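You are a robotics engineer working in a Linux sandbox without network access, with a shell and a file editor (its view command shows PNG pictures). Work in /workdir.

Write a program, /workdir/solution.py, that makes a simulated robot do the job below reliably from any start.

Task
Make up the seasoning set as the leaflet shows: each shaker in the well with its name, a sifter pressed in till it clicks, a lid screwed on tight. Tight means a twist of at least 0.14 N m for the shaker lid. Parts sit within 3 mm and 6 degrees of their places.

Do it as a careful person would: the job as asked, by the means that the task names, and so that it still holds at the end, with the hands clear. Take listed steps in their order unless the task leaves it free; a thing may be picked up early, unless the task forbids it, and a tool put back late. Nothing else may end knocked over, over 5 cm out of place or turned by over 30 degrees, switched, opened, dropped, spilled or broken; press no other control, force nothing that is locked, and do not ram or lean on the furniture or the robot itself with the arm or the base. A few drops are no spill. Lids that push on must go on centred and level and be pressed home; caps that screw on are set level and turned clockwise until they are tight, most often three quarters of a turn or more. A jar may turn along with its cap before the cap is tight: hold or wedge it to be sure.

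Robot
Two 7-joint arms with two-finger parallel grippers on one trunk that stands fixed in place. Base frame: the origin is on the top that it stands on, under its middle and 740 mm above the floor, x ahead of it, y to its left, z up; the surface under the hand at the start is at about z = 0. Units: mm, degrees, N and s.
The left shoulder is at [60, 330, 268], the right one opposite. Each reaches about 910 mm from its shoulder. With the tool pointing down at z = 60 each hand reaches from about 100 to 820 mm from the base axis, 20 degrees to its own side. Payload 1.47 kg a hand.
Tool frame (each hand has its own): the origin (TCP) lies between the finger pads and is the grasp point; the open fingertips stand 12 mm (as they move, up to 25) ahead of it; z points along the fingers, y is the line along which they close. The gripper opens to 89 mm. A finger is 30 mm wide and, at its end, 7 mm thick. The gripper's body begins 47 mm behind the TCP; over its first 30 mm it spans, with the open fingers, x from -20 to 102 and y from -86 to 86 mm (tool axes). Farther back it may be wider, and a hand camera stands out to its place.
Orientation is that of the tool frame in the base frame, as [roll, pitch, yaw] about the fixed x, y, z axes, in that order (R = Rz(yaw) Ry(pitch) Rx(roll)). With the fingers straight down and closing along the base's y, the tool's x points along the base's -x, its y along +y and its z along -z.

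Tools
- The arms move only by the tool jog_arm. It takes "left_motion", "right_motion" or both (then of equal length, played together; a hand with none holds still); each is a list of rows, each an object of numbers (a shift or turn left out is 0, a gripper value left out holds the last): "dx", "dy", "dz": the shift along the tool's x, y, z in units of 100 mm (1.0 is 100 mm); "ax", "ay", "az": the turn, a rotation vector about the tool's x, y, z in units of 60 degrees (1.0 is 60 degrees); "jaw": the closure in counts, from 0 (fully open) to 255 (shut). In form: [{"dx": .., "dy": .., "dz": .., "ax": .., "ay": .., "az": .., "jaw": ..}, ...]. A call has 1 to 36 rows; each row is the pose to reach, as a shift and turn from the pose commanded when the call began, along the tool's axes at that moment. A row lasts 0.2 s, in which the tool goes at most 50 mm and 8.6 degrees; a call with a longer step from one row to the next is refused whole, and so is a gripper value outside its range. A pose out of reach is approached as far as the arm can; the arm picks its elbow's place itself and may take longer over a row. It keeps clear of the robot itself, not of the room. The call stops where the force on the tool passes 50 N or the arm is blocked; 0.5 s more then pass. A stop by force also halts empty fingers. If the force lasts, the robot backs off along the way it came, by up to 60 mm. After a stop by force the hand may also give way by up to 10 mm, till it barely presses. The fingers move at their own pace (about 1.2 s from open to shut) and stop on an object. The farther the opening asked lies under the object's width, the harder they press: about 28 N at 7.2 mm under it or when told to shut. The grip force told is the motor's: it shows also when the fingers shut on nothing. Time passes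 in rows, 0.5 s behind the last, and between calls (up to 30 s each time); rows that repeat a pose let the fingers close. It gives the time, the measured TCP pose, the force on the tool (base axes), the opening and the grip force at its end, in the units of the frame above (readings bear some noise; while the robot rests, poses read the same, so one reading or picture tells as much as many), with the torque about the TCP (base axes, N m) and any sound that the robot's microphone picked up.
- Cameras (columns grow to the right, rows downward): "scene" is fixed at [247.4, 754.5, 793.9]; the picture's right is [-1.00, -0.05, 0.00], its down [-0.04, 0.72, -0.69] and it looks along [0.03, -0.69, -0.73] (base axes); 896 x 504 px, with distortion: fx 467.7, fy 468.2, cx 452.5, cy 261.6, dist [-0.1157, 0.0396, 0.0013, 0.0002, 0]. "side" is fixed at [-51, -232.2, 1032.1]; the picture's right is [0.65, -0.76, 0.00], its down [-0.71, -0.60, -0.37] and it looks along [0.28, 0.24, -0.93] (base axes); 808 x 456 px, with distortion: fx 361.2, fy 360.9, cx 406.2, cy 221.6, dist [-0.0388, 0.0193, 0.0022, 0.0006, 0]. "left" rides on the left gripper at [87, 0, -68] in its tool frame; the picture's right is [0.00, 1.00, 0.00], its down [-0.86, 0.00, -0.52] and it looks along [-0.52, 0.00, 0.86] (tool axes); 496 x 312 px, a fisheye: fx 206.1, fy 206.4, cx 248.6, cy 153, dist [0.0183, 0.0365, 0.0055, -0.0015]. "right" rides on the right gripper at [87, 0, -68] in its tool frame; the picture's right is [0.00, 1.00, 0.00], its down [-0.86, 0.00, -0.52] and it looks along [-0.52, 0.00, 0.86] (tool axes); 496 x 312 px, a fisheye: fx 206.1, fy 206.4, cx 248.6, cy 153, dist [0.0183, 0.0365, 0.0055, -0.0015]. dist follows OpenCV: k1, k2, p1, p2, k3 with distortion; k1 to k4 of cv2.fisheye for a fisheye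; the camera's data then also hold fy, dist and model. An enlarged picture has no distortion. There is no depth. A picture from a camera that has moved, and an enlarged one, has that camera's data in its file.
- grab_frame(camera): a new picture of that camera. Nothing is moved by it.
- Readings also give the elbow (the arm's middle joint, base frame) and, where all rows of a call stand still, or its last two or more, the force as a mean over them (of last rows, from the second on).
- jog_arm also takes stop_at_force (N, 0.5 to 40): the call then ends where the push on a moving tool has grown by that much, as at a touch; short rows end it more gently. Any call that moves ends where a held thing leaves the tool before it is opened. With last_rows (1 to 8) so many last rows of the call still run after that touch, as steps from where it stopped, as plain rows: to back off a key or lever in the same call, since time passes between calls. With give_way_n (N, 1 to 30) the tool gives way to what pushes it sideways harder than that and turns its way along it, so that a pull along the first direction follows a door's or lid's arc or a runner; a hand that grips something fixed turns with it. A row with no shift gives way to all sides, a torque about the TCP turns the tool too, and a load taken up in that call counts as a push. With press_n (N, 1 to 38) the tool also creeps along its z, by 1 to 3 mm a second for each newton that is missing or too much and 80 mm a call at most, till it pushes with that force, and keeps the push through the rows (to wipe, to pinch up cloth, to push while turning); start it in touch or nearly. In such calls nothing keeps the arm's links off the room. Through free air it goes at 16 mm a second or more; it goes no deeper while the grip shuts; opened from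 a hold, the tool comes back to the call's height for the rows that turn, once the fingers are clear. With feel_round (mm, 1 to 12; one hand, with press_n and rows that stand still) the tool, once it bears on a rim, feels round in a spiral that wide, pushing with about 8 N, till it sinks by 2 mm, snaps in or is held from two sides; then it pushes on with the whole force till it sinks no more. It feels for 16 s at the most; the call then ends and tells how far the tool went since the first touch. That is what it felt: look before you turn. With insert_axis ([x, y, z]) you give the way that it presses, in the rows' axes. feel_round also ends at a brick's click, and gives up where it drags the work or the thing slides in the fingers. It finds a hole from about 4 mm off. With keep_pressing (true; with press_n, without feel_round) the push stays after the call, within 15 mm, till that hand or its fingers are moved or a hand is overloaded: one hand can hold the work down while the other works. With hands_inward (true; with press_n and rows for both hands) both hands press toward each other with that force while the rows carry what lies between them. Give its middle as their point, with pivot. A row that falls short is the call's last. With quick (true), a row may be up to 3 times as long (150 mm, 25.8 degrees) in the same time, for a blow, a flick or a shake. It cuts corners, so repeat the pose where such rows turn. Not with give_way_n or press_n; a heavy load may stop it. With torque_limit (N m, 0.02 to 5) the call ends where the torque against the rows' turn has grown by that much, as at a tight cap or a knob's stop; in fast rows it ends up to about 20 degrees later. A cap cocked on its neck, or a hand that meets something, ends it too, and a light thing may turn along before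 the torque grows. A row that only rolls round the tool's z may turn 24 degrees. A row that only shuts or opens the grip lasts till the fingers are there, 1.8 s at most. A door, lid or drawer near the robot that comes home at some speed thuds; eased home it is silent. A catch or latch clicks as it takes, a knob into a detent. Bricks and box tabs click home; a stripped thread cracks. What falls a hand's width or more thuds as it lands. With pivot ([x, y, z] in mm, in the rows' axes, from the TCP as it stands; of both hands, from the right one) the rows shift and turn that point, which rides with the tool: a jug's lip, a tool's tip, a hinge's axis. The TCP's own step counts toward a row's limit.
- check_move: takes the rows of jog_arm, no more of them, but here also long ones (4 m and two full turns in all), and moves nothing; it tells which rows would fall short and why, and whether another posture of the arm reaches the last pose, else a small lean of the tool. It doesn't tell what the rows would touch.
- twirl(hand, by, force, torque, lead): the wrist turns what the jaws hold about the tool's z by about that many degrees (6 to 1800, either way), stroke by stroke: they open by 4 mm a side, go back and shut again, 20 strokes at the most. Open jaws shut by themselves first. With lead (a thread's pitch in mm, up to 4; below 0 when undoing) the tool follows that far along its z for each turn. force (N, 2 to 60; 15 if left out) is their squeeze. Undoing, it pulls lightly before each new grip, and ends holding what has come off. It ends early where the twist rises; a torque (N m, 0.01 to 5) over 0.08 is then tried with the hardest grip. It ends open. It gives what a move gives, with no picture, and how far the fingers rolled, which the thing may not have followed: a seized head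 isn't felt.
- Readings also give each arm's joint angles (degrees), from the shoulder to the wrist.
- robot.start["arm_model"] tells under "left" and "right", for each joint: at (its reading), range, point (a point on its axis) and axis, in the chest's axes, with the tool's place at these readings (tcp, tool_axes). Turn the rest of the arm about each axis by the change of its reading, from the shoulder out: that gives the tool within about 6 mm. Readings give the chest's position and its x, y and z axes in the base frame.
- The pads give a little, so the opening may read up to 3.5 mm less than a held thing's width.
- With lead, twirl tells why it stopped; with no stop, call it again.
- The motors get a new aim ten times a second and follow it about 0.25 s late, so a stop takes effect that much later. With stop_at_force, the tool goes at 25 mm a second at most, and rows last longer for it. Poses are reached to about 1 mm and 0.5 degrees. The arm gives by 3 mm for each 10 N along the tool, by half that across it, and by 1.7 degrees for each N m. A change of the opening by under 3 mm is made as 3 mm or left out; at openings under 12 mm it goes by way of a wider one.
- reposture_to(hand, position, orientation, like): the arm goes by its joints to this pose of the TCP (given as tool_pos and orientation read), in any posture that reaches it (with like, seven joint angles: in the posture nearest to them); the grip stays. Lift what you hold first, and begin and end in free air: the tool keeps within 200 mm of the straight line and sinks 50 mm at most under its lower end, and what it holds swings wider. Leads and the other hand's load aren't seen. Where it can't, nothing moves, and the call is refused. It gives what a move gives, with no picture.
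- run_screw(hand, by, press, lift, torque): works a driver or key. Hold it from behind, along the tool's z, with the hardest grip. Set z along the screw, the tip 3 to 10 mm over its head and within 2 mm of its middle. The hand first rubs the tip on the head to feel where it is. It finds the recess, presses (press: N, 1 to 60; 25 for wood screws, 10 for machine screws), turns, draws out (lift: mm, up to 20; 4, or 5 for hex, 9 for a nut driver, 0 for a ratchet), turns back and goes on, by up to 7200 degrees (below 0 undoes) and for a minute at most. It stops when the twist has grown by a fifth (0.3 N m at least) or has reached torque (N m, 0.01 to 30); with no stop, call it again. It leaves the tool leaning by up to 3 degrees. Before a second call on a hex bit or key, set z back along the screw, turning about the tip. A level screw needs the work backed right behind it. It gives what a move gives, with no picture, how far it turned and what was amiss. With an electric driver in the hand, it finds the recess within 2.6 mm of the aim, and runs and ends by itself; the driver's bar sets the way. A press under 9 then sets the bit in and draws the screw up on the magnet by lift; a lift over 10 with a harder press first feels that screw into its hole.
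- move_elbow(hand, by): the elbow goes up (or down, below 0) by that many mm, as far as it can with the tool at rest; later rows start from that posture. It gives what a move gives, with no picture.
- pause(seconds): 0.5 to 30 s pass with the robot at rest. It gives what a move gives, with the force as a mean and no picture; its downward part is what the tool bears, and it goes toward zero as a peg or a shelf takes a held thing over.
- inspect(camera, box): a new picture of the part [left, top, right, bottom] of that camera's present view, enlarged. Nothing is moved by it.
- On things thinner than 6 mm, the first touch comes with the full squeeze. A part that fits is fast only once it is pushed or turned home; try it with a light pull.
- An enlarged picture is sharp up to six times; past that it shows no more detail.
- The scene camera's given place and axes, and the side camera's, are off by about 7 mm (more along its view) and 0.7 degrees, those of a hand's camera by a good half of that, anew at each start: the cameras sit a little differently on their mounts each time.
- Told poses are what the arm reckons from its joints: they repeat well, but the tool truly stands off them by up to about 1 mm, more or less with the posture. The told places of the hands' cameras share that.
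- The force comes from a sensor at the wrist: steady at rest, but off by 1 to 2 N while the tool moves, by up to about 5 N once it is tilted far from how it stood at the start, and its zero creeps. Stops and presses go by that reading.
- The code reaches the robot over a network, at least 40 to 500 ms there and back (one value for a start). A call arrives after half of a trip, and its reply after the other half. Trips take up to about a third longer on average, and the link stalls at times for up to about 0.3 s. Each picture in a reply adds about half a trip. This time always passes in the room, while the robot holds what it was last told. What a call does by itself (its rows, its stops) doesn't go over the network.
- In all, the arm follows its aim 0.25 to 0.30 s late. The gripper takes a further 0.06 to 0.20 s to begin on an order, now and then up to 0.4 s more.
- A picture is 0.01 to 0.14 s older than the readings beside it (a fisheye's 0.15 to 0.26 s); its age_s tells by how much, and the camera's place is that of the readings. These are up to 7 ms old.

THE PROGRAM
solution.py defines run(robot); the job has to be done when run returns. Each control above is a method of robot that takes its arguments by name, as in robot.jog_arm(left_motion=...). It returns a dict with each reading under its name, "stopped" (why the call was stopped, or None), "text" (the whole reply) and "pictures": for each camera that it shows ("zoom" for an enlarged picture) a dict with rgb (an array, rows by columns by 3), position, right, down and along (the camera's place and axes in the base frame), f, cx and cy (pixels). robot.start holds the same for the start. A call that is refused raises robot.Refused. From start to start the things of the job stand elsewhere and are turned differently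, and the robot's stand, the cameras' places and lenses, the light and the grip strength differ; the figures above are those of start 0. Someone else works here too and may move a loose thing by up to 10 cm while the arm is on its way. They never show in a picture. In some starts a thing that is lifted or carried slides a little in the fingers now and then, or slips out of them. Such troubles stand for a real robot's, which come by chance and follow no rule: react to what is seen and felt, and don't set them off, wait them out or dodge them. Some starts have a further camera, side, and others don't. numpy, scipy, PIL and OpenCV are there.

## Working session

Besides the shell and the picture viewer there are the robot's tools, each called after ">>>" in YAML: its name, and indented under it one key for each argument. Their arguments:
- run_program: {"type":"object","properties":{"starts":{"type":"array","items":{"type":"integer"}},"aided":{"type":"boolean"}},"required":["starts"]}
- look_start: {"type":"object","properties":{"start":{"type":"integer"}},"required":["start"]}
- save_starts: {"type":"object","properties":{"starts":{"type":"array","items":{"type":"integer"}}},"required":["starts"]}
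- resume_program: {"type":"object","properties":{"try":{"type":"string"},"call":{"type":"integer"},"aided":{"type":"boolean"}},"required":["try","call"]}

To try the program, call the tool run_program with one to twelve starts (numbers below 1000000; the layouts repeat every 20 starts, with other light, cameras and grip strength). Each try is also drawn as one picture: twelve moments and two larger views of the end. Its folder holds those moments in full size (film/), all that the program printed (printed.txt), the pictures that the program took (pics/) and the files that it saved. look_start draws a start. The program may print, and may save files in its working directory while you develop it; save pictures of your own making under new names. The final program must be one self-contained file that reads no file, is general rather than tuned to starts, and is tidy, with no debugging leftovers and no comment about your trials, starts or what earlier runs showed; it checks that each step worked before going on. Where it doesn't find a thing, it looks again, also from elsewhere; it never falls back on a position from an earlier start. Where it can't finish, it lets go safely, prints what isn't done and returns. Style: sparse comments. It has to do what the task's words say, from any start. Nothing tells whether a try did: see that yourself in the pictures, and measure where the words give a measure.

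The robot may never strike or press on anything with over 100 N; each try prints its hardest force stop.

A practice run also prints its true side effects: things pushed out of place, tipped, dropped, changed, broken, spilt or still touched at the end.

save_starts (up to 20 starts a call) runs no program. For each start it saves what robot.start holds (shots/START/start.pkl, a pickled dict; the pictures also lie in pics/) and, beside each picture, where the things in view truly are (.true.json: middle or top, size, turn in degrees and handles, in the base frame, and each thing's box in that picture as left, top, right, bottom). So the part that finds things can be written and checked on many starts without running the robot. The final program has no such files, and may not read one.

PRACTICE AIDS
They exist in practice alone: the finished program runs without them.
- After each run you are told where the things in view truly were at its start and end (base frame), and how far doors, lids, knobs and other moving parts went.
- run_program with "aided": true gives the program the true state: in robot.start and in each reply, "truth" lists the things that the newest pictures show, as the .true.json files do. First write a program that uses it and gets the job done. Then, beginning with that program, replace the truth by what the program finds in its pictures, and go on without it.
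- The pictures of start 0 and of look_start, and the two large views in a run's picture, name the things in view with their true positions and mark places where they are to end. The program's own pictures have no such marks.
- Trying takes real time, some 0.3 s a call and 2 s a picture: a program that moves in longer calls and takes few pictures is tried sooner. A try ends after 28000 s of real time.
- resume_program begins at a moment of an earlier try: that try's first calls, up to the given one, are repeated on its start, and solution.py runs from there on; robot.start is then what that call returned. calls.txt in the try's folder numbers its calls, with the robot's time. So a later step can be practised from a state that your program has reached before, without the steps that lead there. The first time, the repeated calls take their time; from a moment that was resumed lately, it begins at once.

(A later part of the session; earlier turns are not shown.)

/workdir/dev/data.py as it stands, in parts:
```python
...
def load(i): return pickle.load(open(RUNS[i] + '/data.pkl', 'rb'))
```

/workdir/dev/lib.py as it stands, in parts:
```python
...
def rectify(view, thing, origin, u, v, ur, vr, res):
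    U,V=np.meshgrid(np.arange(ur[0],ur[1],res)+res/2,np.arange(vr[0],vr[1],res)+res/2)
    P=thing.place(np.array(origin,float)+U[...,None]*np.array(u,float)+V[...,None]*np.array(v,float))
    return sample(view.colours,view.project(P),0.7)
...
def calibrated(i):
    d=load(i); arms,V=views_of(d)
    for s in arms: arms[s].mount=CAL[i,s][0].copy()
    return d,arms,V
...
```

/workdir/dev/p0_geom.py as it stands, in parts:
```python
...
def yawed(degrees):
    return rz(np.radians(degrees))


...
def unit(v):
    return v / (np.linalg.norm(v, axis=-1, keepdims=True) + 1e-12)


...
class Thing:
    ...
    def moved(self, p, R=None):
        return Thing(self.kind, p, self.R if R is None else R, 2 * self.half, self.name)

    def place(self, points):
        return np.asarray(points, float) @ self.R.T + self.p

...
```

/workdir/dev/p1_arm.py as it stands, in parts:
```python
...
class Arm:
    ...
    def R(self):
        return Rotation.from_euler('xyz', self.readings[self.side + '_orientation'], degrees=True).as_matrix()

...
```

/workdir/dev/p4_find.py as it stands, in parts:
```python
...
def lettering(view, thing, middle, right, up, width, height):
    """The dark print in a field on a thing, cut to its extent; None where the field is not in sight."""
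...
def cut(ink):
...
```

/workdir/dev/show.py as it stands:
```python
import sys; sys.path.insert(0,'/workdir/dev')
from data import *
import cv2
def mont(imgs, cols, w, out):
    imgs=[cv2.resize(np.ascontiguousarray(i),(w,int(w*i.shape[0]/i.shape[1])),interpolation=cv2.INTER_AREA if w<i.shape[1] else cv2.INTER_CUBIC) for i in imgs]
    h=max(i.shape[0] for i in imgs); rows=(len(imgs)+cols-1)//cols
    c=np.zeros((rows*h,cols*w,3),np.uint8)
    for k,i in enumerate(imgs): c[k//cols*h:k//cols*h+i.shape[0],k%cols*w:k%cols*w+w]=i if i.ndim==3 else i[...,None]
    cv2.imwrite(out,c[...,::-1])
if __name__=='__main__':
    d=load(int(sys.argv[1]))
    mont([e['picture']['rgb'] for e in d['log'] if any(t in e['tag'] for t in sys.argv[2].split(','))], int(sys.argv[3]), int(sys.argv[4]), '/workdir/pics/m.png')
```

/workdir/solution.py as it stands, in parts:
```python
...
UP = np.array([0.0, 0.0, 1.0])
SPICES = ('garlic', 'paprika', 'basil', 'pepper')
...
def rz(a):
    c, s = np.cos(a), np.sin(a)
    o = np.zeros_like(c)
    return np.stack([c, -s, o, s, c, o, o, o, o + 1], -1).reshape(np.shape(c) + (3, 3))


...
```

```bash
cd /workdir/dev && cat p2_view.py p3_fit.py
```

```text
# ---------------------------------------------------------------- pictures

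# Pictures are judged by three tints, from log colour: lightness, greyness (against wood) and greenness.
TINTS = np.array([[1 / 3, 1 / 3, 1 / 3], [-1, 0, 1], [-0.5, 1, -0.5]], np.float32)


class View:
    """A hand camera's enlarged picture; its pose follows the arm's present estimate of the camera's mount."""

    def __init__(self, picture, arm, width):
        self.picture, self.arm = picture, arm
        self.told = np.array([picture['right'], picture['down'], picture['along']], float)
        self.size = np.array(picture['rgb'].shape[1::-1])
        self.colours = [cv2.GaussianBlur(picture['rgb'].astype(np.float32), (0, 0), 0.7) + 4]
        for _ in range(5):
            self.colours.append(cv2.pyrDown(self.colours[-1]))
        self.tinted = [np.log(level) @ TINTS.T for level in self.colours]
        tool = self.told.T @ CAMERA_AXES
        tcp = picture['position'] - tool @ CAMERA_AT
        self.fingers = [Thing('finger', tcp + tool @ np.add(a, b) / 2, tool, np.subtract(b, a) + 3)
                        for a, b in finger_boxes(width)]

    @property
    def position(self):
        return self.picture['position'] + self.arm.mount[:3] @ self.told

    @property
    def matrix(self):
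        pic = self.picture
        lens = np.array([[pic['f'], 0, pic['cx']], [0, pic['f'], pic['cy']], [0, 0, 1]])
        return lens @ rv(self.arm.mount[3:]) @ self.told

    def project(self, points):
        return flatten((points - self.position) @ self.matrix.T)

    def scale(self, point):
        """Pixels for each mm at a point."""
        return self.picture['f'] / max((point - self.position) @ self.told[2], 20)

    def inside(self, pixels, border=2):
        return ((pixels > border) & (pixels < self.size - 1 - border)).all(-1)

    def sees(self, points, blockers=()):
        seen = self.inside(self.project(points))
        for thing in (*self.fingers, *blockers):
            seen &= ~thing.hides(points, self.position)
        return seen


def flatten(rays):
    return rays[..., :2] / np.maximum(rays[..., 2:], 1)


def sample(levels, pixels, sigma):
    """A picture's values at some pixels, smoothed over about sigma pixels; NaN outside it."""
    level = int(np.clip(round(np.log2(sigma / 0.8)), 0, len(levels) - 1))
    where = (pixels.reshape(-1, 2) / 2 ** level).astype(np.float32)
    table = np.concatenate([where, np.zeros((256 - len(where) % 256, 2), np.float32)]).reshape(-1, 256, 2)
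    values = cv2.remap(levels[level], table, None, cv2.INTER_LINEAR, borderValue=(np.nan,) * 4)
    return values.reshape(-1, 3)[:len(where)].reshape(pixels.shape[:-1] + (3,))
# ---------------------------------------------------------------- fitting things to pictures

# How the tints fall across a border, from its inner to its outer side; 1 is a clear border.
GREY, LIGHT, PALE, HOLE, BOARD = (0, 4, 0), (4, 0, 0), (2, 3, 0), (-3, 0, 0), (3, -1, 8)
BORDER = np.dtype([('at', 'f4', 3), ('out', 'f4', 3), ('face', 'f4', 3), ('key', 'f4', 3), ('room', 'f4'), ('exact', '?')])


def straight(a, b, out, face, key, room, step, exact=True):
    """A border from a to b on a face; room is how far its two sides keep their looks."""
    count = max(round(np.linalg.norm(np.subtract(b, a)) / step), 1)
    return np.array([(a + np.subtract(b, a) * (i + 0.5) / count, out, face, key, room, exact)
                     for i in range(count)], BORDER)


def circle(x, y, z, radius, key, room, count, slope=0):
    """A round border; with a slope it counts only on the side that is near the camera (or far, below 0)."""
    outs = rz(np.arange(count) * 2 * np.pi / count)[:, :, 0]
    return np.array([((x, y, z) + radius * out, out, unit(UP + slope * out), key, room, True) for out in outs], BORDER)


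def rectangle(x, y, z, length, width, key, room, step, corner=2):
    sides = []
    for turn, (a, b) in zip(rz(np.arange(4) * np.pi / 2), [(length / 2, width / 2), (width / 2, length / 2)] * 2):
        sides.append(straight(turn @ (a, corner - b, z) + (x, y, 0), turn @ (a, b - corner, z) + (x, y, 0),
                              turn[:, 0], UP, key, room, step))
    return np.concatenate(sides)


def turned(borders, R):
    borders = borders.copy()
    for field in ('at', 'out', 'face'):
        borders[field] = borders[field] @ R.T
    return borders


def shaker_borders():
    front, side = np.array([1, 0, 0]), np.array([0, 1, 0])
    face = [straight((x, -15, z), (x, 15, z), out * UP, front, PALE, room, 4.5)
            for x, z, out, room in ((21.2, 10.2, 1, 3), (21.2, -1.9, -1, 3), (20.5, 15.8, -1, 4), (20.6, -30.6, 1, 3))]
    for s in (-1, 1):
        face += [straight((21.3, 16.05 * s, -1), (21.3, 16.05 * s, 9), s * side, front, PALE, 2, 3.4),
                 straight((20.5, 20 * s, -28), (20.5, 20 * s, 14), -s * side, front, PALE, 6, 8, False),
                 straight((0, 16.5 * s, 26), (0, 16.5 * s, 35), s * side, front, GREY, 6, 4, False)]
    face.append(straight((20, -17, 22), (20, 17, 22), front, UP, GREY, 6, 5, False))
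    return np.concatenate([turned(np.concatenate(face), yawed(90 * k)) for k in range(4)]
                          + [circle(0, 0, 35.9, 17, PALE, 2, 24), circle(0, 0, 35.3, 13.65, np.negative(LIGHT), 2, 20)])


HOLES = np.vstack([np.zeros(3), 8.16 * rz(np.arange(6) * np.pi / 3)[:, :, 0]])
BORDERS = {
    'shaker': shaker_borders(),
    'lid': np.concatenate([circle(0, 0, 9.1, 20.55, GREY, 7, 48, 3.5), circle(0, 0, 10.2, 19.7, GREY, 7, 48, -3.5)]),
    'sifter': np.concatenate([circle(0, 0, 5.1, 16.8, GREY, 6, 40)]
                             + [circle(x, y, 5.6, 1.75, HOLE, 1.8, 8) for x, y, _ in HOLES]),
    'lid board': rectangle(0, 0, 5, 220, 220, BOARD, 12, 10, 14),
    'shaker board': rectangle(0, 0, 5, 190, 190, BOARD, 12, 10, 14),
    'leaflet': np.concatenate([straight((-205, -2, -148.5), (205, -2, -148.5), -UP, (0, -1, 0), GREY, 16, 8)] + [
        straight((210 * s, -2, -145), (210 * s, -2, 30), (s, 0, 0), (0, -1, 0), GREY, 16, 8) for s in (-1, 1)]),
    'block': np.concatenate([rectangle(0, 0, 15, 304, 96, PALE, 12, 6)]
                            + [rectangle(x, WELL_Y, 15, WELL_WIDTH, WELL_WIDTH, np.negative(LIGHT), 12, 5) for x in WELL_X]),
}


def agreement(borders, views, p, R, blur):
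    """For many poses, how well the pictures show borders where a thing would have them, give or take blur mm."""
    blur = min(blur, borders['room'].max())
    step = borders['out'] * np.minimum(blur, borders['room'])[:, None]
    sides = np.concatenate([borders['at'] - step, borders['at'] + step]).astype(np.float32)
    sides = np.c_[sides, np.ones(len(sides), np.float32)]
    total = np.zeros(len(p))
    for view in views:
        near = view.inside(view.project(p), -np.linalg.norm(step + borders['at'], axis=1).max() * view.scale(p.mean(0)))
        if not near.any():
            continue
        away = p[near] - view.position
        poses = (view.matrix @ np.concatenate([R[near], away[..., None]], 2)).astype(np.float32)
        u, v, depth = (poses[:, k] @ sides.T for k in range(3))
        depth = np.maximum(depth, 1)
        tints = sample(view.tinted, np.stack([u / depth, v / depth], -1), 0.45 * blur * view.scale(p[near].mean(0)))
        fall = tints[:, :len(borders)] - tints[:, len(borders):]
        clear = sum(fall[..., k] * borders['key'][:, k] for k in range(3))
        eye = -np.einsum('nij,ni->nj', R[near], away).astype(np.float32)
        shown = (eye @ borders['face'].T - (borders['at'] * borders['face']).sum(1)) / np.linalg.norm(eye, axis=1)[:, None]
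        total[near] += np.nansum(np.clip(3 * shown - 0.3, 0, 1) * (clear / (1 + np.abs(clear)) - 0.15), 1)
    return total / len(borders)


def search(thing, views, spread, blurs, borders=None, count=200):
    """Moves a thing to where it agrees best with the pictures; spread is in mm and degrees, along the base's axes."""
    borders = BORDERS[thing.kind] if borders is None else borders
    random = np.random.default_rng(0)
    mean, root = np.zeros(6), np.diag(np.array(spread, float))
    for blur in blurs:
        tries = mean + random.standard_normal((count, len(root))) @ root
        tries[0] = mean
        score = agreement(borders, views, thing.p + tries[:, :3], rv(tries[:, 3:]) @ thing.R, blur)
        best = tries[np.argsort(-score)[:count // 12]]
        root = np.vstack([(best - best.mean(0)) * 1.1 / np.sqrt(len(best)), 0.3 * np.linalg.qr(root)[1]])
        mean = best[:len(best) // 2].mean(0)
    found = thing.moved(thing.p + mean[:3], rv(mean[3:]) @ thing.R)
    found.score = score.max()
    return found


def sightings(view, thing, reach, blockers=(), borders=None):
    """Where a thing's borders lie in a picture, within reach mm: points, pixels, directions across, and clearness."""
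    borders = BORDERS[thing.kind] if borders is None else borders
    points = thing.place(borders['at'])
    facing_us = (unit(view.position - points) * (borders['face'] @ thing.R.T)).sum(1)
    keep = borders['exact'] & (facing_us > 0.2) & view.sees(points, blockers)
    borders, points = borders[keep], points[keep]
    at, scale = view.project(points), view.scale(thing.p)
    along = unit(view.project(points + np.cross(borders['face'], borders['out']) @ thing.R.T) - at)
    across = view.project(points + borders['out'] @ thing.R.T) - at
    across -= along * (across * along).sum(1, keepdims=True)
    span = np.maximum(np.minimum(reach * scale, 0.7 * borders['room'] * np.linalg.norm(across, axis=1)), 2.0)
    across = unit(across)
    sigma = max(reach * scale / 8, 1.0)
    ticks = np.linspace(-1, 1, 21)
    line = at[:, None] + across[:, None] * (span[:, None] * ticks)[..., None]
    inner, outer = (sum(sample(view.colours, line + (side * across + shift * along)[:, None] * sigma, sigma)
                        for shift in (-2, 0, 2)) for side in (-1.2, 1.2))
    fall = 3 * (inner - outer) / np.mean(inner + outer, 1, keepdims=True) @ TINTS.T
    clear = np.nan_to_num((fall * borders['key'][:, None]).sum(-1))
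    peaks = (clear[:, 1:-1] >= clear[:, 2:]) & (clear[:, 1:-1] > clear[:, :-2])
    best = (clear[:, 1:-1] * peaks * np.exp(-ticks[1:-1] ** 2)).argmax(1)
    row = np.arange(len(best))
    a, b, c = (clear[row, best + k] for k in range(3))
    offset = (ticks[best + 1] + 0.1 * np.clip((a - c) / (2 * (a - 2 * b + c) - 1e-9), -1, 1)) * span
    return borders['at'][:], at + across * offset[:, None], across / scale, np.clip(2 * b - 0.2, 0, 1) * peaks[row, best]


def misfit(view, thing, seen):
    local, pixels, across, _ = seen
    return ((view.project(thing.place(local)) - pixels) * across).sum(1)


def solve(misfits, weights, start, spread, tolerance):
    """Robust least squares, with each unknown held near zero by its spread."""
    x, spread = np.array(start, float), np.array(spread, float)
    free = np.flatnonzero(spread)
    for _ in range(5):
        r = misfits(x)
        J = np.array([(misfits(x + 0.01 * np.eye(len(x))[k]) - r) / 0.01 for k in free]).T.reshape(len(r), len(free))
        w = weights / (1 + (r / tolerance) ** 2) ** 2 / 0.4 ** 2
        hold = 1 / spread[free] ** 2
        x[free] -= np.linalg.solve(J.T * w @ J + np.diag(hold), J.T * w @ r + hold * x[free])
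    return x


def fit(thing, views, spread, reaches=(2.5, 1.5, 1.0), blockers=(), borders=None):
    """Lays a thing's borders onto those in the pictures. Its match is the share of them that is found in place."""
    def posed(x):
        return thing.moved(thing.p + x[:3], rv(x[3:]) @ thing.R)

    def misfits(x):
        return np.concatenate([misfit(view, posed(x), s) for view, s in zip(views, seen)])

    x = np.zeros(6)
    for reach in reaches:
        seen = [sightings(view, posed(x), reach, blockers, borders) for view in views]
        weights = np.concatenate([s[3] for s in seen])
        x = solve(misfits, weights, x, spread, 0.6 * reach)
    found = posed(x)
    found.match = (weights * np.exp(-(misfits(x) / 0.6) ** 2)).sum() / max(len(weights), 20)
    return found


def calibrate(arm, views, block, blockers=()):
    """Finds how a hand's camera sits on its mount from several pictures of the block; gives the block's place."""
    seen = []
    for view in views:
        alone = search(block, [view], (6, 6, 5, 0, 0, 1.5), (8, 6, 4, 3, 2, 1.5))
        alone = fit(alone, [view], (9, 9, 9, 1, 1, 3), (3, 2, 1.2), blockers)
        seen.append(sightings(view, alone, 1.2, blockers))

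    def misfits(x):
        arm.mount = x[:6]
        posed = block.moved(block.p + x[6:9], yawed(x[9]) @ block.R)
        return np.concatenate([misfit(view, posed, s) for view, s in zip(views, seen)])

    x = np.r_[arm.mount, np.zeros(4)]
    for tolerance in (20, 3, 1):
        x = solve(misfits, np.concatenate([s[3] for s in seen]), x, (5, 5, 5, 1, 1, 1, 20, 20, 0, 5), tolerance)
    arm.mount = x[:6]
    return fit(block.moved(block.p + x[6:9], yawed(x[9]) @ block.R), views, (3, 3, 0, 0, 0, 1), (1.5,), blockers)
```

```bash
cd /workdir/dev && cat p4_find.py lib.py data.py; ls
```

```text
# ---------------------------------------------------------------- finding things

def turns_of(*steps):
    """Turns for pairs of a tilt and the step between the directions to which a thing leans."""
    return np.array([yawed(a) @ rv([0, tilt, 0]) for tilt, step in steps for a in np.arange(0, 360 if tilt else 90, step)])


def peaks(borders, views, places, turns, heights, blur, count, apart):
    """The best poses, some way apart, out of all places and turns."""
    score = np.stack([agreement(borders, views, np.c_[places, np.full(len(places), z)], np.tile(R, (len(places), 1, 1)), blur)
                      for R, z in zip(turns, heights)], 1)
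    best, found = score.max(1), []
    while len(found) < count and best.max() > -np.inf:
        k = best.argmax()
        turn = score[k].argmax()
        found.append((at_height(places[k], heights[turn]), turns[turn]))
        best[np.linalg.norm(places - places[k], axis=1) < apart] = -np.inf
    return found


def grid(low, high, step):
    return np.stack(np.meshgrid(*(np.arange(a, b + 1, step) for a, b in zip(low, high))), -1).reshape(-1, 2).astype(float)


def find_large(kind, views, low, high):
    """The block, a board or the leaflet, somewhere between two corners."""
    lean = rv([-LEAFLET_LEAN * (kind == 'leaflet'), 0, 0])
    yaws = np.arange(0, 90, 7.5) if 'board' in kind else np.arange(-135, -44, 5)
    turns, height = rz(np.radians(yaws)) @ lean, SIZE[kind][2] / 2 * lean[2, 2]
    borders = BORDERS[kind][::len(BORDERS[kind]) // 40]
    tries = [search(Thing(kind, p, R), views, (8, 8, 0, 0, 0, 3), (12, 8, 6, 4, 3), count=120)
             for p, R in peaks(borders, views, grid(low, high, 14), turns, [height] * len(turns), 12, 3, 30)]
    if tries:
        return fit(max(tries, key=lambda t: t.score), views, (6, 6, 0, 0, 0, 3), (4, 3))


def settle_shaker(shaker, views):
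    shaker = search(shaker, views, (4, 4, 4, 9, 9, 9), (5, 4, 3.5, 3, 2.5), BORDERS['shaker'][::2], 150)
    return search(shaker, views, (1.5, 1.5, 1.5, 4, 4, 4), (2.5, 2, 1.5, 1.5), count=120)


def liveliest(views, places, share):
    """The places around which the pictures look least like plain wood."""
    ball = 20 * unit(lattice((-1, -1, -1), (1, 1, 1), 1)) + np.c_[places, np.full(len(places), 40)][:, None]
    spread = np.array([sample(view.tinted, view.project(ball), 2 * view.scale(ball.mean((0, 1))))[..., 1].std(1) for view in views])
    mean = np.nansum(spread, 0) / (np.isfinite(spread).sum(0) + 0.3)
    return places[mean >= np.quantile(mean, 1 - share)]


def find_shakers(views, places, count):
    turns = turns_of((0, 18), (25, 60), (50, 40), (72, 30), (90, 20), (180, 30))
    heights = np.abs(turns[:, 2, ::2]) @ (21, 36) + np.where(turns[:, 2, 2] > 0.9, 8, 2)
    broad = BORDERS['shaker'][BORDERS['shaker']['room'] > 2][::2]
    places = liveliest(views, places, min(500 / len(places), 1))
    return [settle_shaker(Thing('shaker', p, R), views) for p, R in peaks(broad, views, places, turns, heights, 5, count, 16)]


def lettering(view, thing, middle, right, up, width, height):
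    """The dark print in a field on a thing, cut to its extent; None where the field is not in sight."""
    u, v = np.meshgrid(np.linspace(-0.5, 0.5, 160), np.linspace(0.5, -0.5, 48))
    points = thing.place(middle + u[..., None] * width * np.array(right) + v[..., None] * height * np.array(up))
    if not view.sees(points).all():
        return None
    light = sample(view.tinted, view.project(points), 0.7)[..., 0]
    return cut(cv2.morphologyEx(light, cv2.MORPH_BLACKHAT, np.ones((23, 13))))


def cut(ink):
    ink = np.clip(ink / (np.percentile(ink, 95) + 1e-6), 0, 1)
    rows, columns = (np.flatnonzero(np.percentile(ink, 85, axis) > 0.5) for axis in (1, 0))
    if len(rows) < 5 or len(columns) < 20:
        return np.zeros(64 * 12)
    ink = cv2.resize(ink[rows[0]:rows[-1] + 1, columns[0]:columns[-1] + 1].astype(np.float32), (64, 12), interpolation=cv2.INTER_AREA)
    ink = cv2.GaussianBlur(ink, (0, 0), 0.9).ravel()
    return unit(ink - ink.mean())


def written(word):
    page = np.zeros((90, 60 * len(word)), np.uint8)
    return cut(cv2.putText(page, word.upper(), (10, 70), cv2.FONT_HERSHEY_SIMPLEX, 2, 255, 8)[np.ix_(page.any(1), page.any(0))])


WORDS = np.array([written(word) for word in SPICES])


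def read_label(shaker, views):
    """How like each spice's name the labels in sight are."""
    total, weight = np.zeros(len(SPICES)), 1e-6
    for view, turn in itertools.product(views, rz(np.arange(4) * np.pi / 2)):
        side = shaker.moved(shaker.p, shaker.R @ turn)
        shown = unit(view.position - side.place([21, 0, 4])) @ side.R[:, 0]
        ink = lettering(view, side, (21.2, 0, 4.15), (0, 1, 0), UP, 30.5, 9.5) if shown > 0.25 else None
        if ink is not None:
            total, weight = total + shown ** 2 * WORDS @ ink, weight + shown ** 2
    return total / weight


def read_wells(block, views):
    """The number of the well for each spice."""
    inks = [[lettering(view, block, (x, -30, 15), (1, 0, 0), (0, 1, 0), 66, 22) for view in views] for x in WELL_X]
    likeness = [sum((WORDS @ ink for ink in well if ink is not None), np.zeros(len(SPICES))) for well in inks]
    return {SPICES[spice]: well for well, spice in zip(*linear_sum_assignment(likeness, maximize=True))}, np.array(likeness)


DISC = circle(0, 0, 0, 18.5, GREY, 7, 20)


def settle_cap(cap, views):
    """Fits a lid or a sifter, whatever its tilt."""
    rim = BORDERS[cap.kind][:40] if cap.kind == 'sifter' else BORDERS['lid']
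    turns = turns_of((0, 90), (22, 60), (42, 45))
    tops = cap.place([0, 0, cap.half[2]]) + np.c_[grid((-3, -3), (3, 3), 3), np.zeros(9)]
    p, R = (tops[:, None] - cap.half[2] * turns[:, :, 2]).reshape(-1, 3), np.tile(turns, (len(tops), 1, 1))
    best = agreement(rim, views, p, R, 3).argmax()
    cap = search(cap.moved(p[best], R[best]), views, (2.5, 2.5, 3, 9, 9, 0), (4, 3, 2, 1.5, 1.5, 1), rim, 150)
    if cap.kind == 'sifter':
        R = cap.R @ rz(np.radians(np.arange(0, 60, 4.0)))
        cap.R = R[agreement(BORDERS['sifter'], views, np.tile(cap.p, (len(R), 1)), R, 1.8).argmax()]
        cap = search(cap, views, (1, 1, 1, 3, 3, 3), (1.8, 1.5, 1), count=120)
    return fit(cap, views, (3, 3, 3, 8, 8, 8), (1.5, 1))


def holes_show(sifter, views):
    """How much darker than the flange a sifter's holes look."""
    return agreement(BORDERS['sifter'][40:], views, sifter.p[None], sifter.R[None], 1.8)[0]


def find_caps(views, places, count):
    found = []
    for top, _ in peaks(DISC, views, places, [np.eye(3)] * 3, (12, 21, 30), 6, count, 25):
        top = search(Thing('lid', top), views, (3, 3, 4, 0, 0, 0), (6, 4, 3), DISC, 100).p
        found.append([settle_cap(Thing(kind, top - UP * SIZE[kind][2] / 2), views) for kind in ('sifter', 'lid')])
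    return found
import sys, glob, time; sys.path.insert(0,'/workdir/dev')
from show import *
for f in sorted(glob.glob('/workdir/dev/p[0-5]_*.py')): exec(compile(open(f).read(), f, 'exec'))
np.set_printoptions(precision=2, suppress=True, linewidth=170)
class FakeArm:
    def __init__(s, side): s.side=side; s.mount=np.zeros(6); s.wood=np.zeros(3)
def views_of(d):
    arms={s:FakeArm(s) for s in ('left','right')}
    out=[]
    for e in d['log']:
        v=View(e['picture'],arms[e['side']],e['width']); v.tag=e['tag']; v.side=e['side']; out.append(v)
    return arms,out
def truth_of(d,name): 
    seen=[t for t in d['truth'] if t['name']==name]
    if not seen:
        for e in d['log']:
            seen=[t for t in (e['truth'] or []) if t['name']==name]
            if seen: break
    return seen
def rectify(view, thing, origin, u, v, ur, vr, res):
    U,V=np.meshgrid(np.arange(ur[0],ur[1],res)+res/2,np.arange(vr[0],vr[1],res)+res/2)
    P=thing.place(np.array(origin,float)+U[...,None]*np.array(u,float)+V[...,None]*np.array(v,float))
    return sample(view.colours,view.project(P),0.7)
CAL=pickle.load(open('/workdir/dev/cal.pkl','rb'))
def calibrated(i):
    d=load(i); arms,V=views_of(d)
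    for s in arms: arms[s].mount=CAL[i,s][0].copy()
    return d,arms,V
def draw(view, things, borders=None, col=(0,255,255), img=None):
    img=(np.clip(view.picture['rgb']*(150/np.percentile(view.picture['rgb'],95)),0,255).astype(np.uint8) if img is None else img).copy()
    for t in things:
        b=BORDERS[t.kind] if borders is None else borders
        P=t.place(b['at']); ok=(unit(view.position-P)*(b['face']@t.R.T)).sum(1)>0.15
        for u,ex in zip(view.project(P[ok]),b['exact'][ok]):
            if np.abs(u).max()<2000: cv2.circle(img,tuple((u*16).round().astype(int).tolist()),28,col if ex else (255,0,255),-1,cv2.LINE_AA,4)
    return img
import pickle, glob, numpy as np
RUNS = sorted(glob.glob('/workdir/runs/00[789]_start*'), key=lambda r: int(r.split('start')[-1]) % 20)
def load(i): return pickle.load(open(RUNS[i] + '/data.pkl', 'rb'))
base.py
cal.pkl
caps.pkl
collect.py
data.py
e_reach.py
exp.py
faces.pkl
fake.py
kin.py
lib.py
mont.py
p0_geom.py
p1_arm.py
p2_view.py
p3_fit.py
p4_find.py
shakers.pkl
show.py
t1.py
t_cal.py
t_find.py
t_lid.py
t_read.py
t_reg.py
t_reg2.py
t_sh.py
t_sh2.py
```

```bash
cd /workdir/dev && cat t_read.py; echo ------; cat t_find.py; echo ------; cat collect.py; echo -----; cat show.py; echo ----; cat fake.py
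```

```text
from lib import *
S=pickle.load(open('shakers.pkl','rb')); M=[]; W=[]
for i in range(20):
    d,arms,V=calibrated(i)
    for k,n in enumerate(SPICES):
        vs=[v for v in V if v.tag==n+' shaker']; f=fit(Thing('shaker',*S[i,n]),vs,(3,3,3,5,5,5))
        for g in ([vs[0]],[vs[1]],vs):
            r=read_label(f,g); M.append((k,len(g),r[k],r[k]-np.delete(r,k).max(),f.match))
    b=Thing('block',*CAL[i,'left'][1:]); vs=[v for v in V if v.tag=='block' and v.side=='left']
    o,L=read_wells(b,vs[1:2]); W.append([L[k,k]-np.delete(L[k],k).max() for k in range(4)])
M=np.array(M)
for k in range(4):
    for n in (1,2): m=M[(M[:,0]==k)&(M[:,1]==n)]; print(SPICES[k],n,'own',np.percentile(m[:,2],[0,10,50]),'margin',np.percentile(m[:,3],[0,10,50]),'match',np.percentile(m[:,4],[0,50]))
print('wells',np.min(W,0),np.median(W,0))
------
from lib import *
what=sys.argv[1]
for i in ([int(a) for a in sys.argv[2:]] or range(20)):
    d,arms,V=calibrated(i); t0=time.time(); line='%2d '%i
    VL=[v for v in V if v.side=='left' and v.tag=='survey']; VR=[v for v in V if v.side=='right' and v.tag=='survey']
    if what=='large':
        for a in arms.values(): a.mount[:]=0
        for kind,name,vs,lo,hi in (('block','seasoning block',VL,(150,-50),(450,300)),('leaflet','seasoning set leaflet',VL,(400,-100),(700,400)),('shaker board','shaker board',VL,(150,250),(450,600)),('lid board','lid board',VR,(150,-350),(450,0))):
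            f=find_large(kind,vs,lo,hi); t=truth_of(d,name)[0]
            e=(f.p-t['centre'])@yawed(t['yaw'])
            line+='| %s %s %.0f m%.2f '%(kind[:3],e[:2].round(),wrap(f.yaw-t['yaw'],90),f.match)
    if what=='shakers':
        F=find_shakers(VL,grid((130,200),(510,640),8),10); T=np.array([truth_of(d,n+' shaker')[0]['centre'] for n in SPICES])
        for f in sorted(F,key=lambda f:-f.score):
            e=np.linalg.norm(T-f.p,axis=1); k=e.argmin(); line+=' %s%.2f'%(SPICES[k][:2].upper() if e[k]<5 else SPICES[k][:2] if e[k]<45 else '--',f.score)
    if what=='caps':
        F=find_caps(VR,grid((20,-400),(500,100),6),12); T=truth_of(d,'sifter')+truth_of(d,'shaker lid'); P=np.array([t['centre'] for t in T])
        for s,l in F:
            e=np.linalg.norm(P-l.p,axis=1); k=e.argmin(); f=s if k<4 else l
            line+=' %s(%.1f,%.1f)'%('SL'[int(k>3)]+('' if np.linalg.norm(P[k]-f.p)<5 else '!') if e[k]<25 else '-',holes_show(s,VR),l.match)
    print(line,'%.0fs'%(time.time()-t0))
------
import pickle
def truth_things(th):
    out = []
    for t in th:
        n = t['name']
        if 'leaflet' in n:
            R = yawed(t['yaw']); out.append(Thing('leaflet', np.array(t['centre']) + R @ [0, -96.5+67, 0], R @ rv([-27,0,0])))
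        else:
            out.append(Thing('x', t['centre'], yawed(t['yaw']), size=np.array(t['size']) if t['tilt'] < 5 else (72,72,60)))
    return out
def run(robot):
    readings = dict(robot.start)
    arms = {s: Arm(robot, s, readings) for s in ('left','right')}; L, Rr = arms['left'], arms['right']
    th = robot.start['truth']; obs = truth_things(th); log = []
    def shot(arm, tag, **kw):
        v = arm.picture(**kw); log.append(dict(tag=tag, side=arm.side, picture=v.picture, width=v.width, truth=readings.get('truth'), p=arm.p, R=arm.R))
    def go(arm, p, R):
        try: arm.travel(p, R, obs); arm.rest(); return True
        except Trouble as e: print('trouble', e); return False
    def survey(arm, stations):
        for x, y, z, a in stations:
            if go(arm, [x,y,z], facing(a)):
                for box in ([90,0,270,200],[226,0,406,200]): shot(arm, 'survey', box=box)
    blk = [t for t in th if t['name']=='seasoning block'][0]; c = np.array(blk['centre'])*[1,1,0]+[0,0,30]
    def hover(arm, tgt, a, dist, tag, radius, pitch=0):
        R = facing(a, pitch); p = tgt - R@CAMERA_AXES[2]*dist - R@CAMERA_AT
        if go(arm, p, R): shot(arm, tag, target=tgt, radius=radius)
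    go(Rr, [440,-300,300], facing(20))
    survey(L, [(330,150,300,-90),(420,130,300,0),(420,350,300,0),(400,580,300,55),(230,620,300,120)])
    for a, d in ((90,330),(0,330),(-90,330),(-130,220),(50,220)): hover(L, c, a, d, 'block', 165 if d>300 else 100)
    for t in th:
        if t['name'].endswith(' shaker'):
            tgt = np.array(t['centre'],float); a = bearing(tgt-L.chain.shoulder)
            hover(L, tgt, a-60, 230, t['name'], 60); hover(L, tgt, a+60, 230, t['name'], 60)
    for t in th:
        tgt = np.array(t['centre'],float)
        if t['name'] in ('sifter','shaker lid') and np.hypot(*(tgt-Rr.chain.shoulder)[:2]) < 240:
            hover(L, tgt, -10, 230, t['name'], 40); hover(L, tgt, 50, 200, t['name'], 40)
    go(L, [330,560,300], facing(30))
    survey(Rr, [(420,-290,300,0),(400,-80,300,0),(330,20,300,80),(330,-150,220,10)])
    for a, d in ((0,330),(90,330),(180,330),(-40,220),(140,220)): hover(Rr, c, a, d, 'block', 165 if d>300 else 100)
    for t in th:
        tgt = np.array(t['centre'],float); a = bearing(tgt-Rr.chain.shoulder)
        if t['name'] in ('sifter','shaker lid') and np.hypot(*(tgt-Rr.chain.shoulder)[:2]) >= 240:
            hover(Rr, tgt, a-45, 230, t['name'], 40); hover(Rr, tgt, a+45, 200, t['name'], 40)
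    pickle.dump(dict(log=log, truth=th, start={k:v for k,v in robot.start.items()}), open('data.pkl','wb'))
    print(len(log), 'pictures')
-----
import sys; sys.path.insert(0,'/workdir/dev')
from data import *
import cv2
def mont(imgs, cols, w, out):
    imgs=[cv2.resize(np.ascontiguousarray(i),(w,int(w*i.shape[0]/i.shape[1])),interpolation=cv2.INTER_AREA if w<i.shape[1] else cv2.INTER_CUBIC) for i in imgs]
    h=max(i.shape[0] for i in imgs); rows=(len(imgs)+cols-1)//cols
    c=np.zeros((rows*h,cols*w,3),np.uint8)
    for k,i in enumerate(imgs): c[k//cols*h:k//cols*h+i.shape[0],k%cols*w:k%cols*w+w]=i if i.ndim==3 else i[...,None]
    cv2.imwrite(out,c[...,::-1])
if __name__=='__main__':
    d=load(int(sys.argv[1]))
    mont([e['picture']['rgb'] for e in d['log'] if any(t in e['tag'] for t in sys.argv[2].split(','))], int(sys.argv[3]), int(sys.argv[4]), '/workdir/pics/m.png')
----
# dry run of the motion planning with an ideal robot
import pickle,json,glob,sys,time,numpy as np
from scipy.spatial.transform import Rotation
src=open('/workdir/solution.py').read(); g={}; exec(src,g)
class Fake:
    class Refused(Exception): pass
    def __init__(s,n):
        s.start=pickle.load(open(f'/workdir/shots/{n}/start.pkl','rb')); th={}
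        for f in glob.glob(f'/workdir/shots/{n}/pics/*.true.json'):
            for t in json.load(open(f))['things']: th[(t['name'],tuple(t['centre']))]=t
        s.start['truth']=list(th.values()); s.r={k:v for k,v in s.start.items()}; s.n=0; s.mx=np.zeros(7)
    def reposture_to(s,hand,position,orientation,like):
        d=np.abs(np.array(like)-s.r[hand+'_joint angles']); s.mx=np.maximum(s.mx,d); s.n+=1
        if '-v' in sys.argv: print(hand,np.round(position),np.round(like))
        s.r[hand+'_tool_pos']=position; s.r[hand+'_orientation']=orientation; s.r[hand+'_joint angles']=like; return dict(s.r)
    def pause(s,seconds): return dict(s.r)
    def inspect(s,camera,box): return {'pictures':{'zoom':s.start['pictures'][camera]}}
import os; os.chdir('/tmp')
for n in map(int,[a for a in sys.argv[1:] if a!='-v']):
    f=Fake(n); t=time.time(); g['run'](f); print(n,'hops',f.n,f.mx.round(),round(time.time()-t,1))
```

View /workdir/start0/pics/000_scene.png

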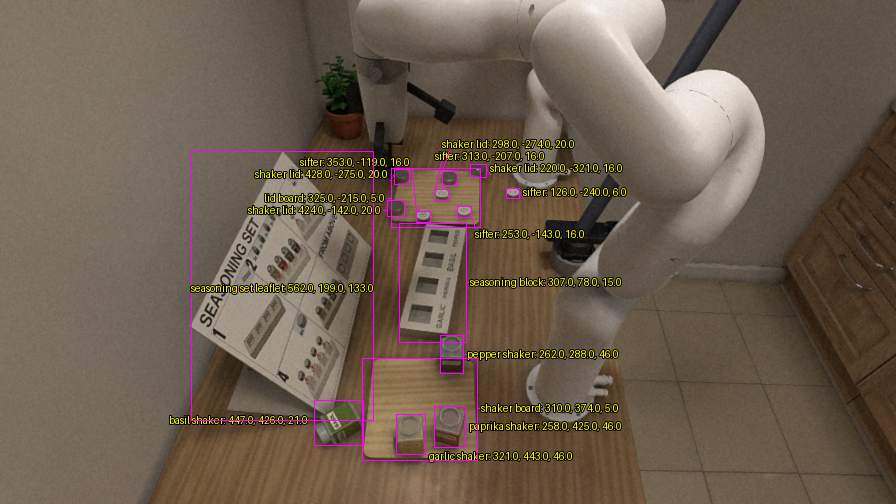

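```bash
cd /workdir/dev && cat > t_lab.py <<'E'
from lib import *
S=pickle.load(open('shakers.pkl','rb')); I=[]
for i in (0,3,5,8,11,16):
    d,arms,V=calibrated(i)
    for k,n in enumerate(SPICES):
        vs=[v for v in V if v.tag==n+' shaker']; f=fit(Thing('shaker',*S[i,n]),vs,(3,3,3,5,5,5))
        best=max(((unit(v.position-f.place(T@[21,0,4]))@(f.R@T)[:,0],j,q) for j,v in enumerate(vs) for q,T in enumerate(rz(np.arange(4)*np.pi/2))))
        v=vs[best[1]]; side=f.moved(f.p,f.R@yawed(90*best[2]))
        im=rectify(v,side,(21.2,0,4.15),(0,1,0),(0,0,-1),(-18,18),(-8,8),0.15)
        im=np.nan_to_num(im); im=np.clip(im*230/np.percentile(im,95),0,255).astype(np.uint8)
        I.append(im)
mont(I,4,240,'/workdir/pics/m.png')
E
python3 t_lab.py
```

```text
(no output)
```

View /workdir/pics/m.png

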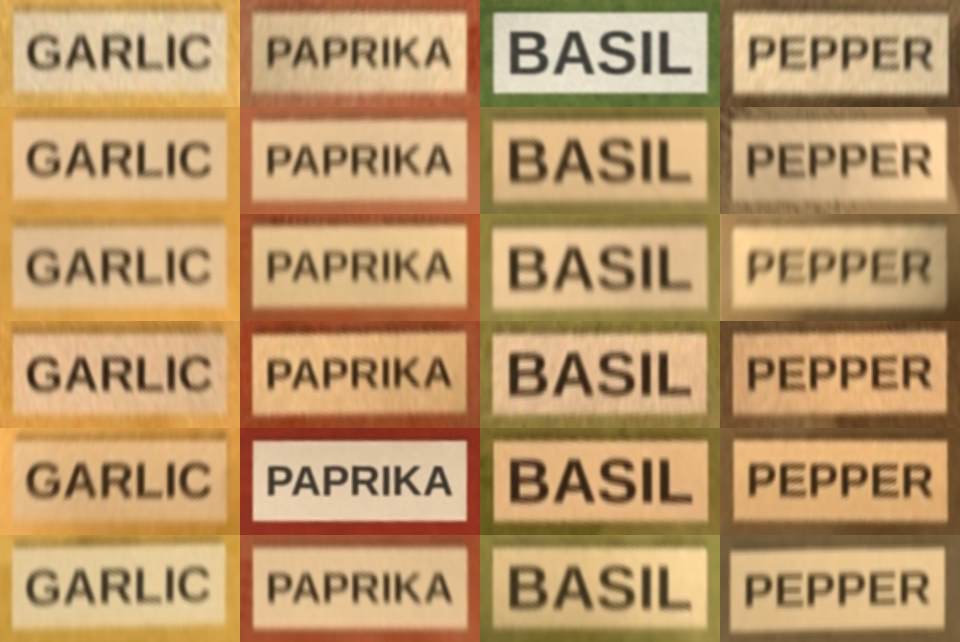

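```bash
cd /workdir/dev && sed -i 's/rows, columns = (np.flatnonzero(np.percentile(ink, 85, axis) > 0.5) for axis in (1, 0))/rows, columns = (np.flatnonzero(np.percentile(ink, share, axis) > 0.5) for axis, share in ((1, 85), (0, 94)))/' p4_find.py && python3 t_read.py; python3 -c "import cv2, scipy, numpy, PIL; print(cv2.__version__, scipy.__version__, numpy.__version__, PIL.__version__)"
```

```text
garlic 1 own [0.61 0.67 0.69] margin [0.56 0.61 0.64] match [0.73 0.86]
garlic 2 own [0.66 0.67 0.69] margin [0.6  0.62 0.64] match [0.73 0.86]
paprika 1 own [0.45 0.47 0.48] margin [0.31 0.32 0.34] match [0.7  0.91]
paprika 2 own [0.47 0.47 0.49] margin [0.32 0.33 0.35] match [0.7  0.91]
basil 1 own [0.   0.13 0.19] margin [-0.16 -0.13 -0.05] match [0.75 0.91]
basil 2 own [0.13 0.15 0.18] margin [-0.13 -0.09 -0.07] match [0.75 0.91]
pepper 1 own [0.59 0.61 0.69] margin [0.27 0.29 0.34] match [0.8  0.91]
pepper 2 own [0.59 0.63 0.68] margin [0.29 0.3  0.34] match [0.8  0.91]
wells [0.74 0.36 0.44 0.22] [0.77 0.41 0.46 0.42]
4.12.0 1.16.1 2.3.5 12.3.0
```

```bash
cd /workdir/dev && cat > t_lab2.py <<'E'
from lib import *
S=pickle.load(open('shakers.pkl','rb')); I=[]
for i in (0,3,5):
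    d,arms,V=calibrated(i)
    for k,n in enumerate(SPICES):
        vs=[v for v in V if v.tag==n+' shaker']; f=fit(Thing('shaker',*S[i,n]),vs,(3,3,3,5,5,5))
        best=max(((unit(v.position-f.place(T@[21,0,4]))@(f.R@T)[:,0],j,q) for j,v in enumerate(vs) for q,T in enumerate(rz(np.arange(4)*np.pi/2))))
        v=vs[best[1]]; side=f.moved(f.p,f.R@yawed(90*best[2]))
        ink = lettering(v, side, (21.2, 0, 4.15), (0, 1, 0), UP, 30.5, 9.5).reshape(12,64)
        I.append(np.clip(128+ink*1800,0,255).astype(np.uint8))
for w in WORDS: I.append(np.clip(128+w.reshape(12,64)*1800,0,255).astype(np.uint8))
mont(I,4,240,'/workdir/pics/m.png')
E
python3 t_lab2.py
```

```text
(no output)
```

View /workdir/pics/m.png

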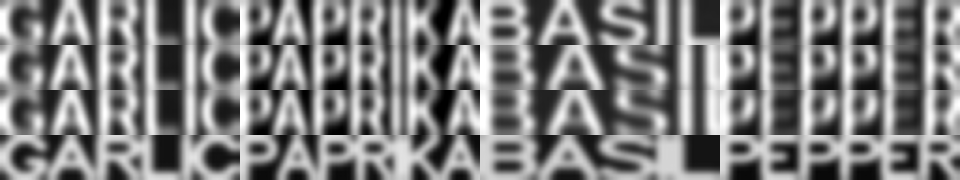

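```bash
cd /workdir/dev && python3 - <<'E'
s=open('p4_find.py').read()
a=s.index("def cut(ink):"); b=s.index("WORDS = ")
s=s[:a]+'''def cut(ink):
    ink = np.clip(ink / (np.percentile(ink, 95) + 1e-6), 0, 1)
    rows = np.flatnonzero(np.percentile(ink, 85, 1) > 0.45)
    if len(rows) < 5:
        return np.zeros(64 * 12)
    ink = ink[rows[0]:rows[-1] + 1].astype(np.float32)
    columns = np.flatnonzero(ink.max(0) > 0.35)
    ink = cv2.resize(ink[:, columns[0]:columns[-1] + 1], (64, 12), interpolation=cv2.INTER_AREA)
    ink = cv2.GaussianBlur(ink, (0, 0), 0.9).ravel()
    return unit(ink - ink.mean())


def written(word):
    letters = [cv2.putText(np.zeros((90, 70), np.uint8), letter, (10, 70), cv2.FONT_HERSHEY_SIMPLEX, 2, 255, 8)
               for letter in word.upper()]
    return cut(np.hstack([np.pad(letter[:, letter.any(0)], ((0, 0), (3, 3))) for letter in letters]))


'''+s[b:]
open('p4_find.py','w').write(s)
E
python3 t_read.py
```

```text
garlic 1 own [0.74 0.76 0.81] margin [0.55 0.56 0.64] match [0.73 0.86]
garlic 2 own [0.76 0.77 0.82] margin [0.57 0.58 0.63] match [0.73 0.86]
paprika 1 own [0.61 0.63 0.68] margin [0.35 0.39 0.43] match [0.7  0.91]
paprika 2 own [0.62 0.64 0.67] margin [0.39 0.4  0.43] match [0.7  0.91]
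basil 1 own [0.   0.82 0.87] margin [0.   0.7  0.77] match [0.75 0.91]
basil 2 own [0.81 0.82 0.87] margin [0.7  0.71 0.77] match [0.75 0.91]
pepper 1 own [0.65 0.69 0.8 ] margin [0.35 0.42 0.48] match [0.8  0.91]
pepper 2 own [0.7  0.72 0.78] margin [0.43 0.43 0.48] match [0.8  0.91]
wells [0.6  0.46 0.8  0.35] [0.67 0.49 0.83 0.5 ]
```

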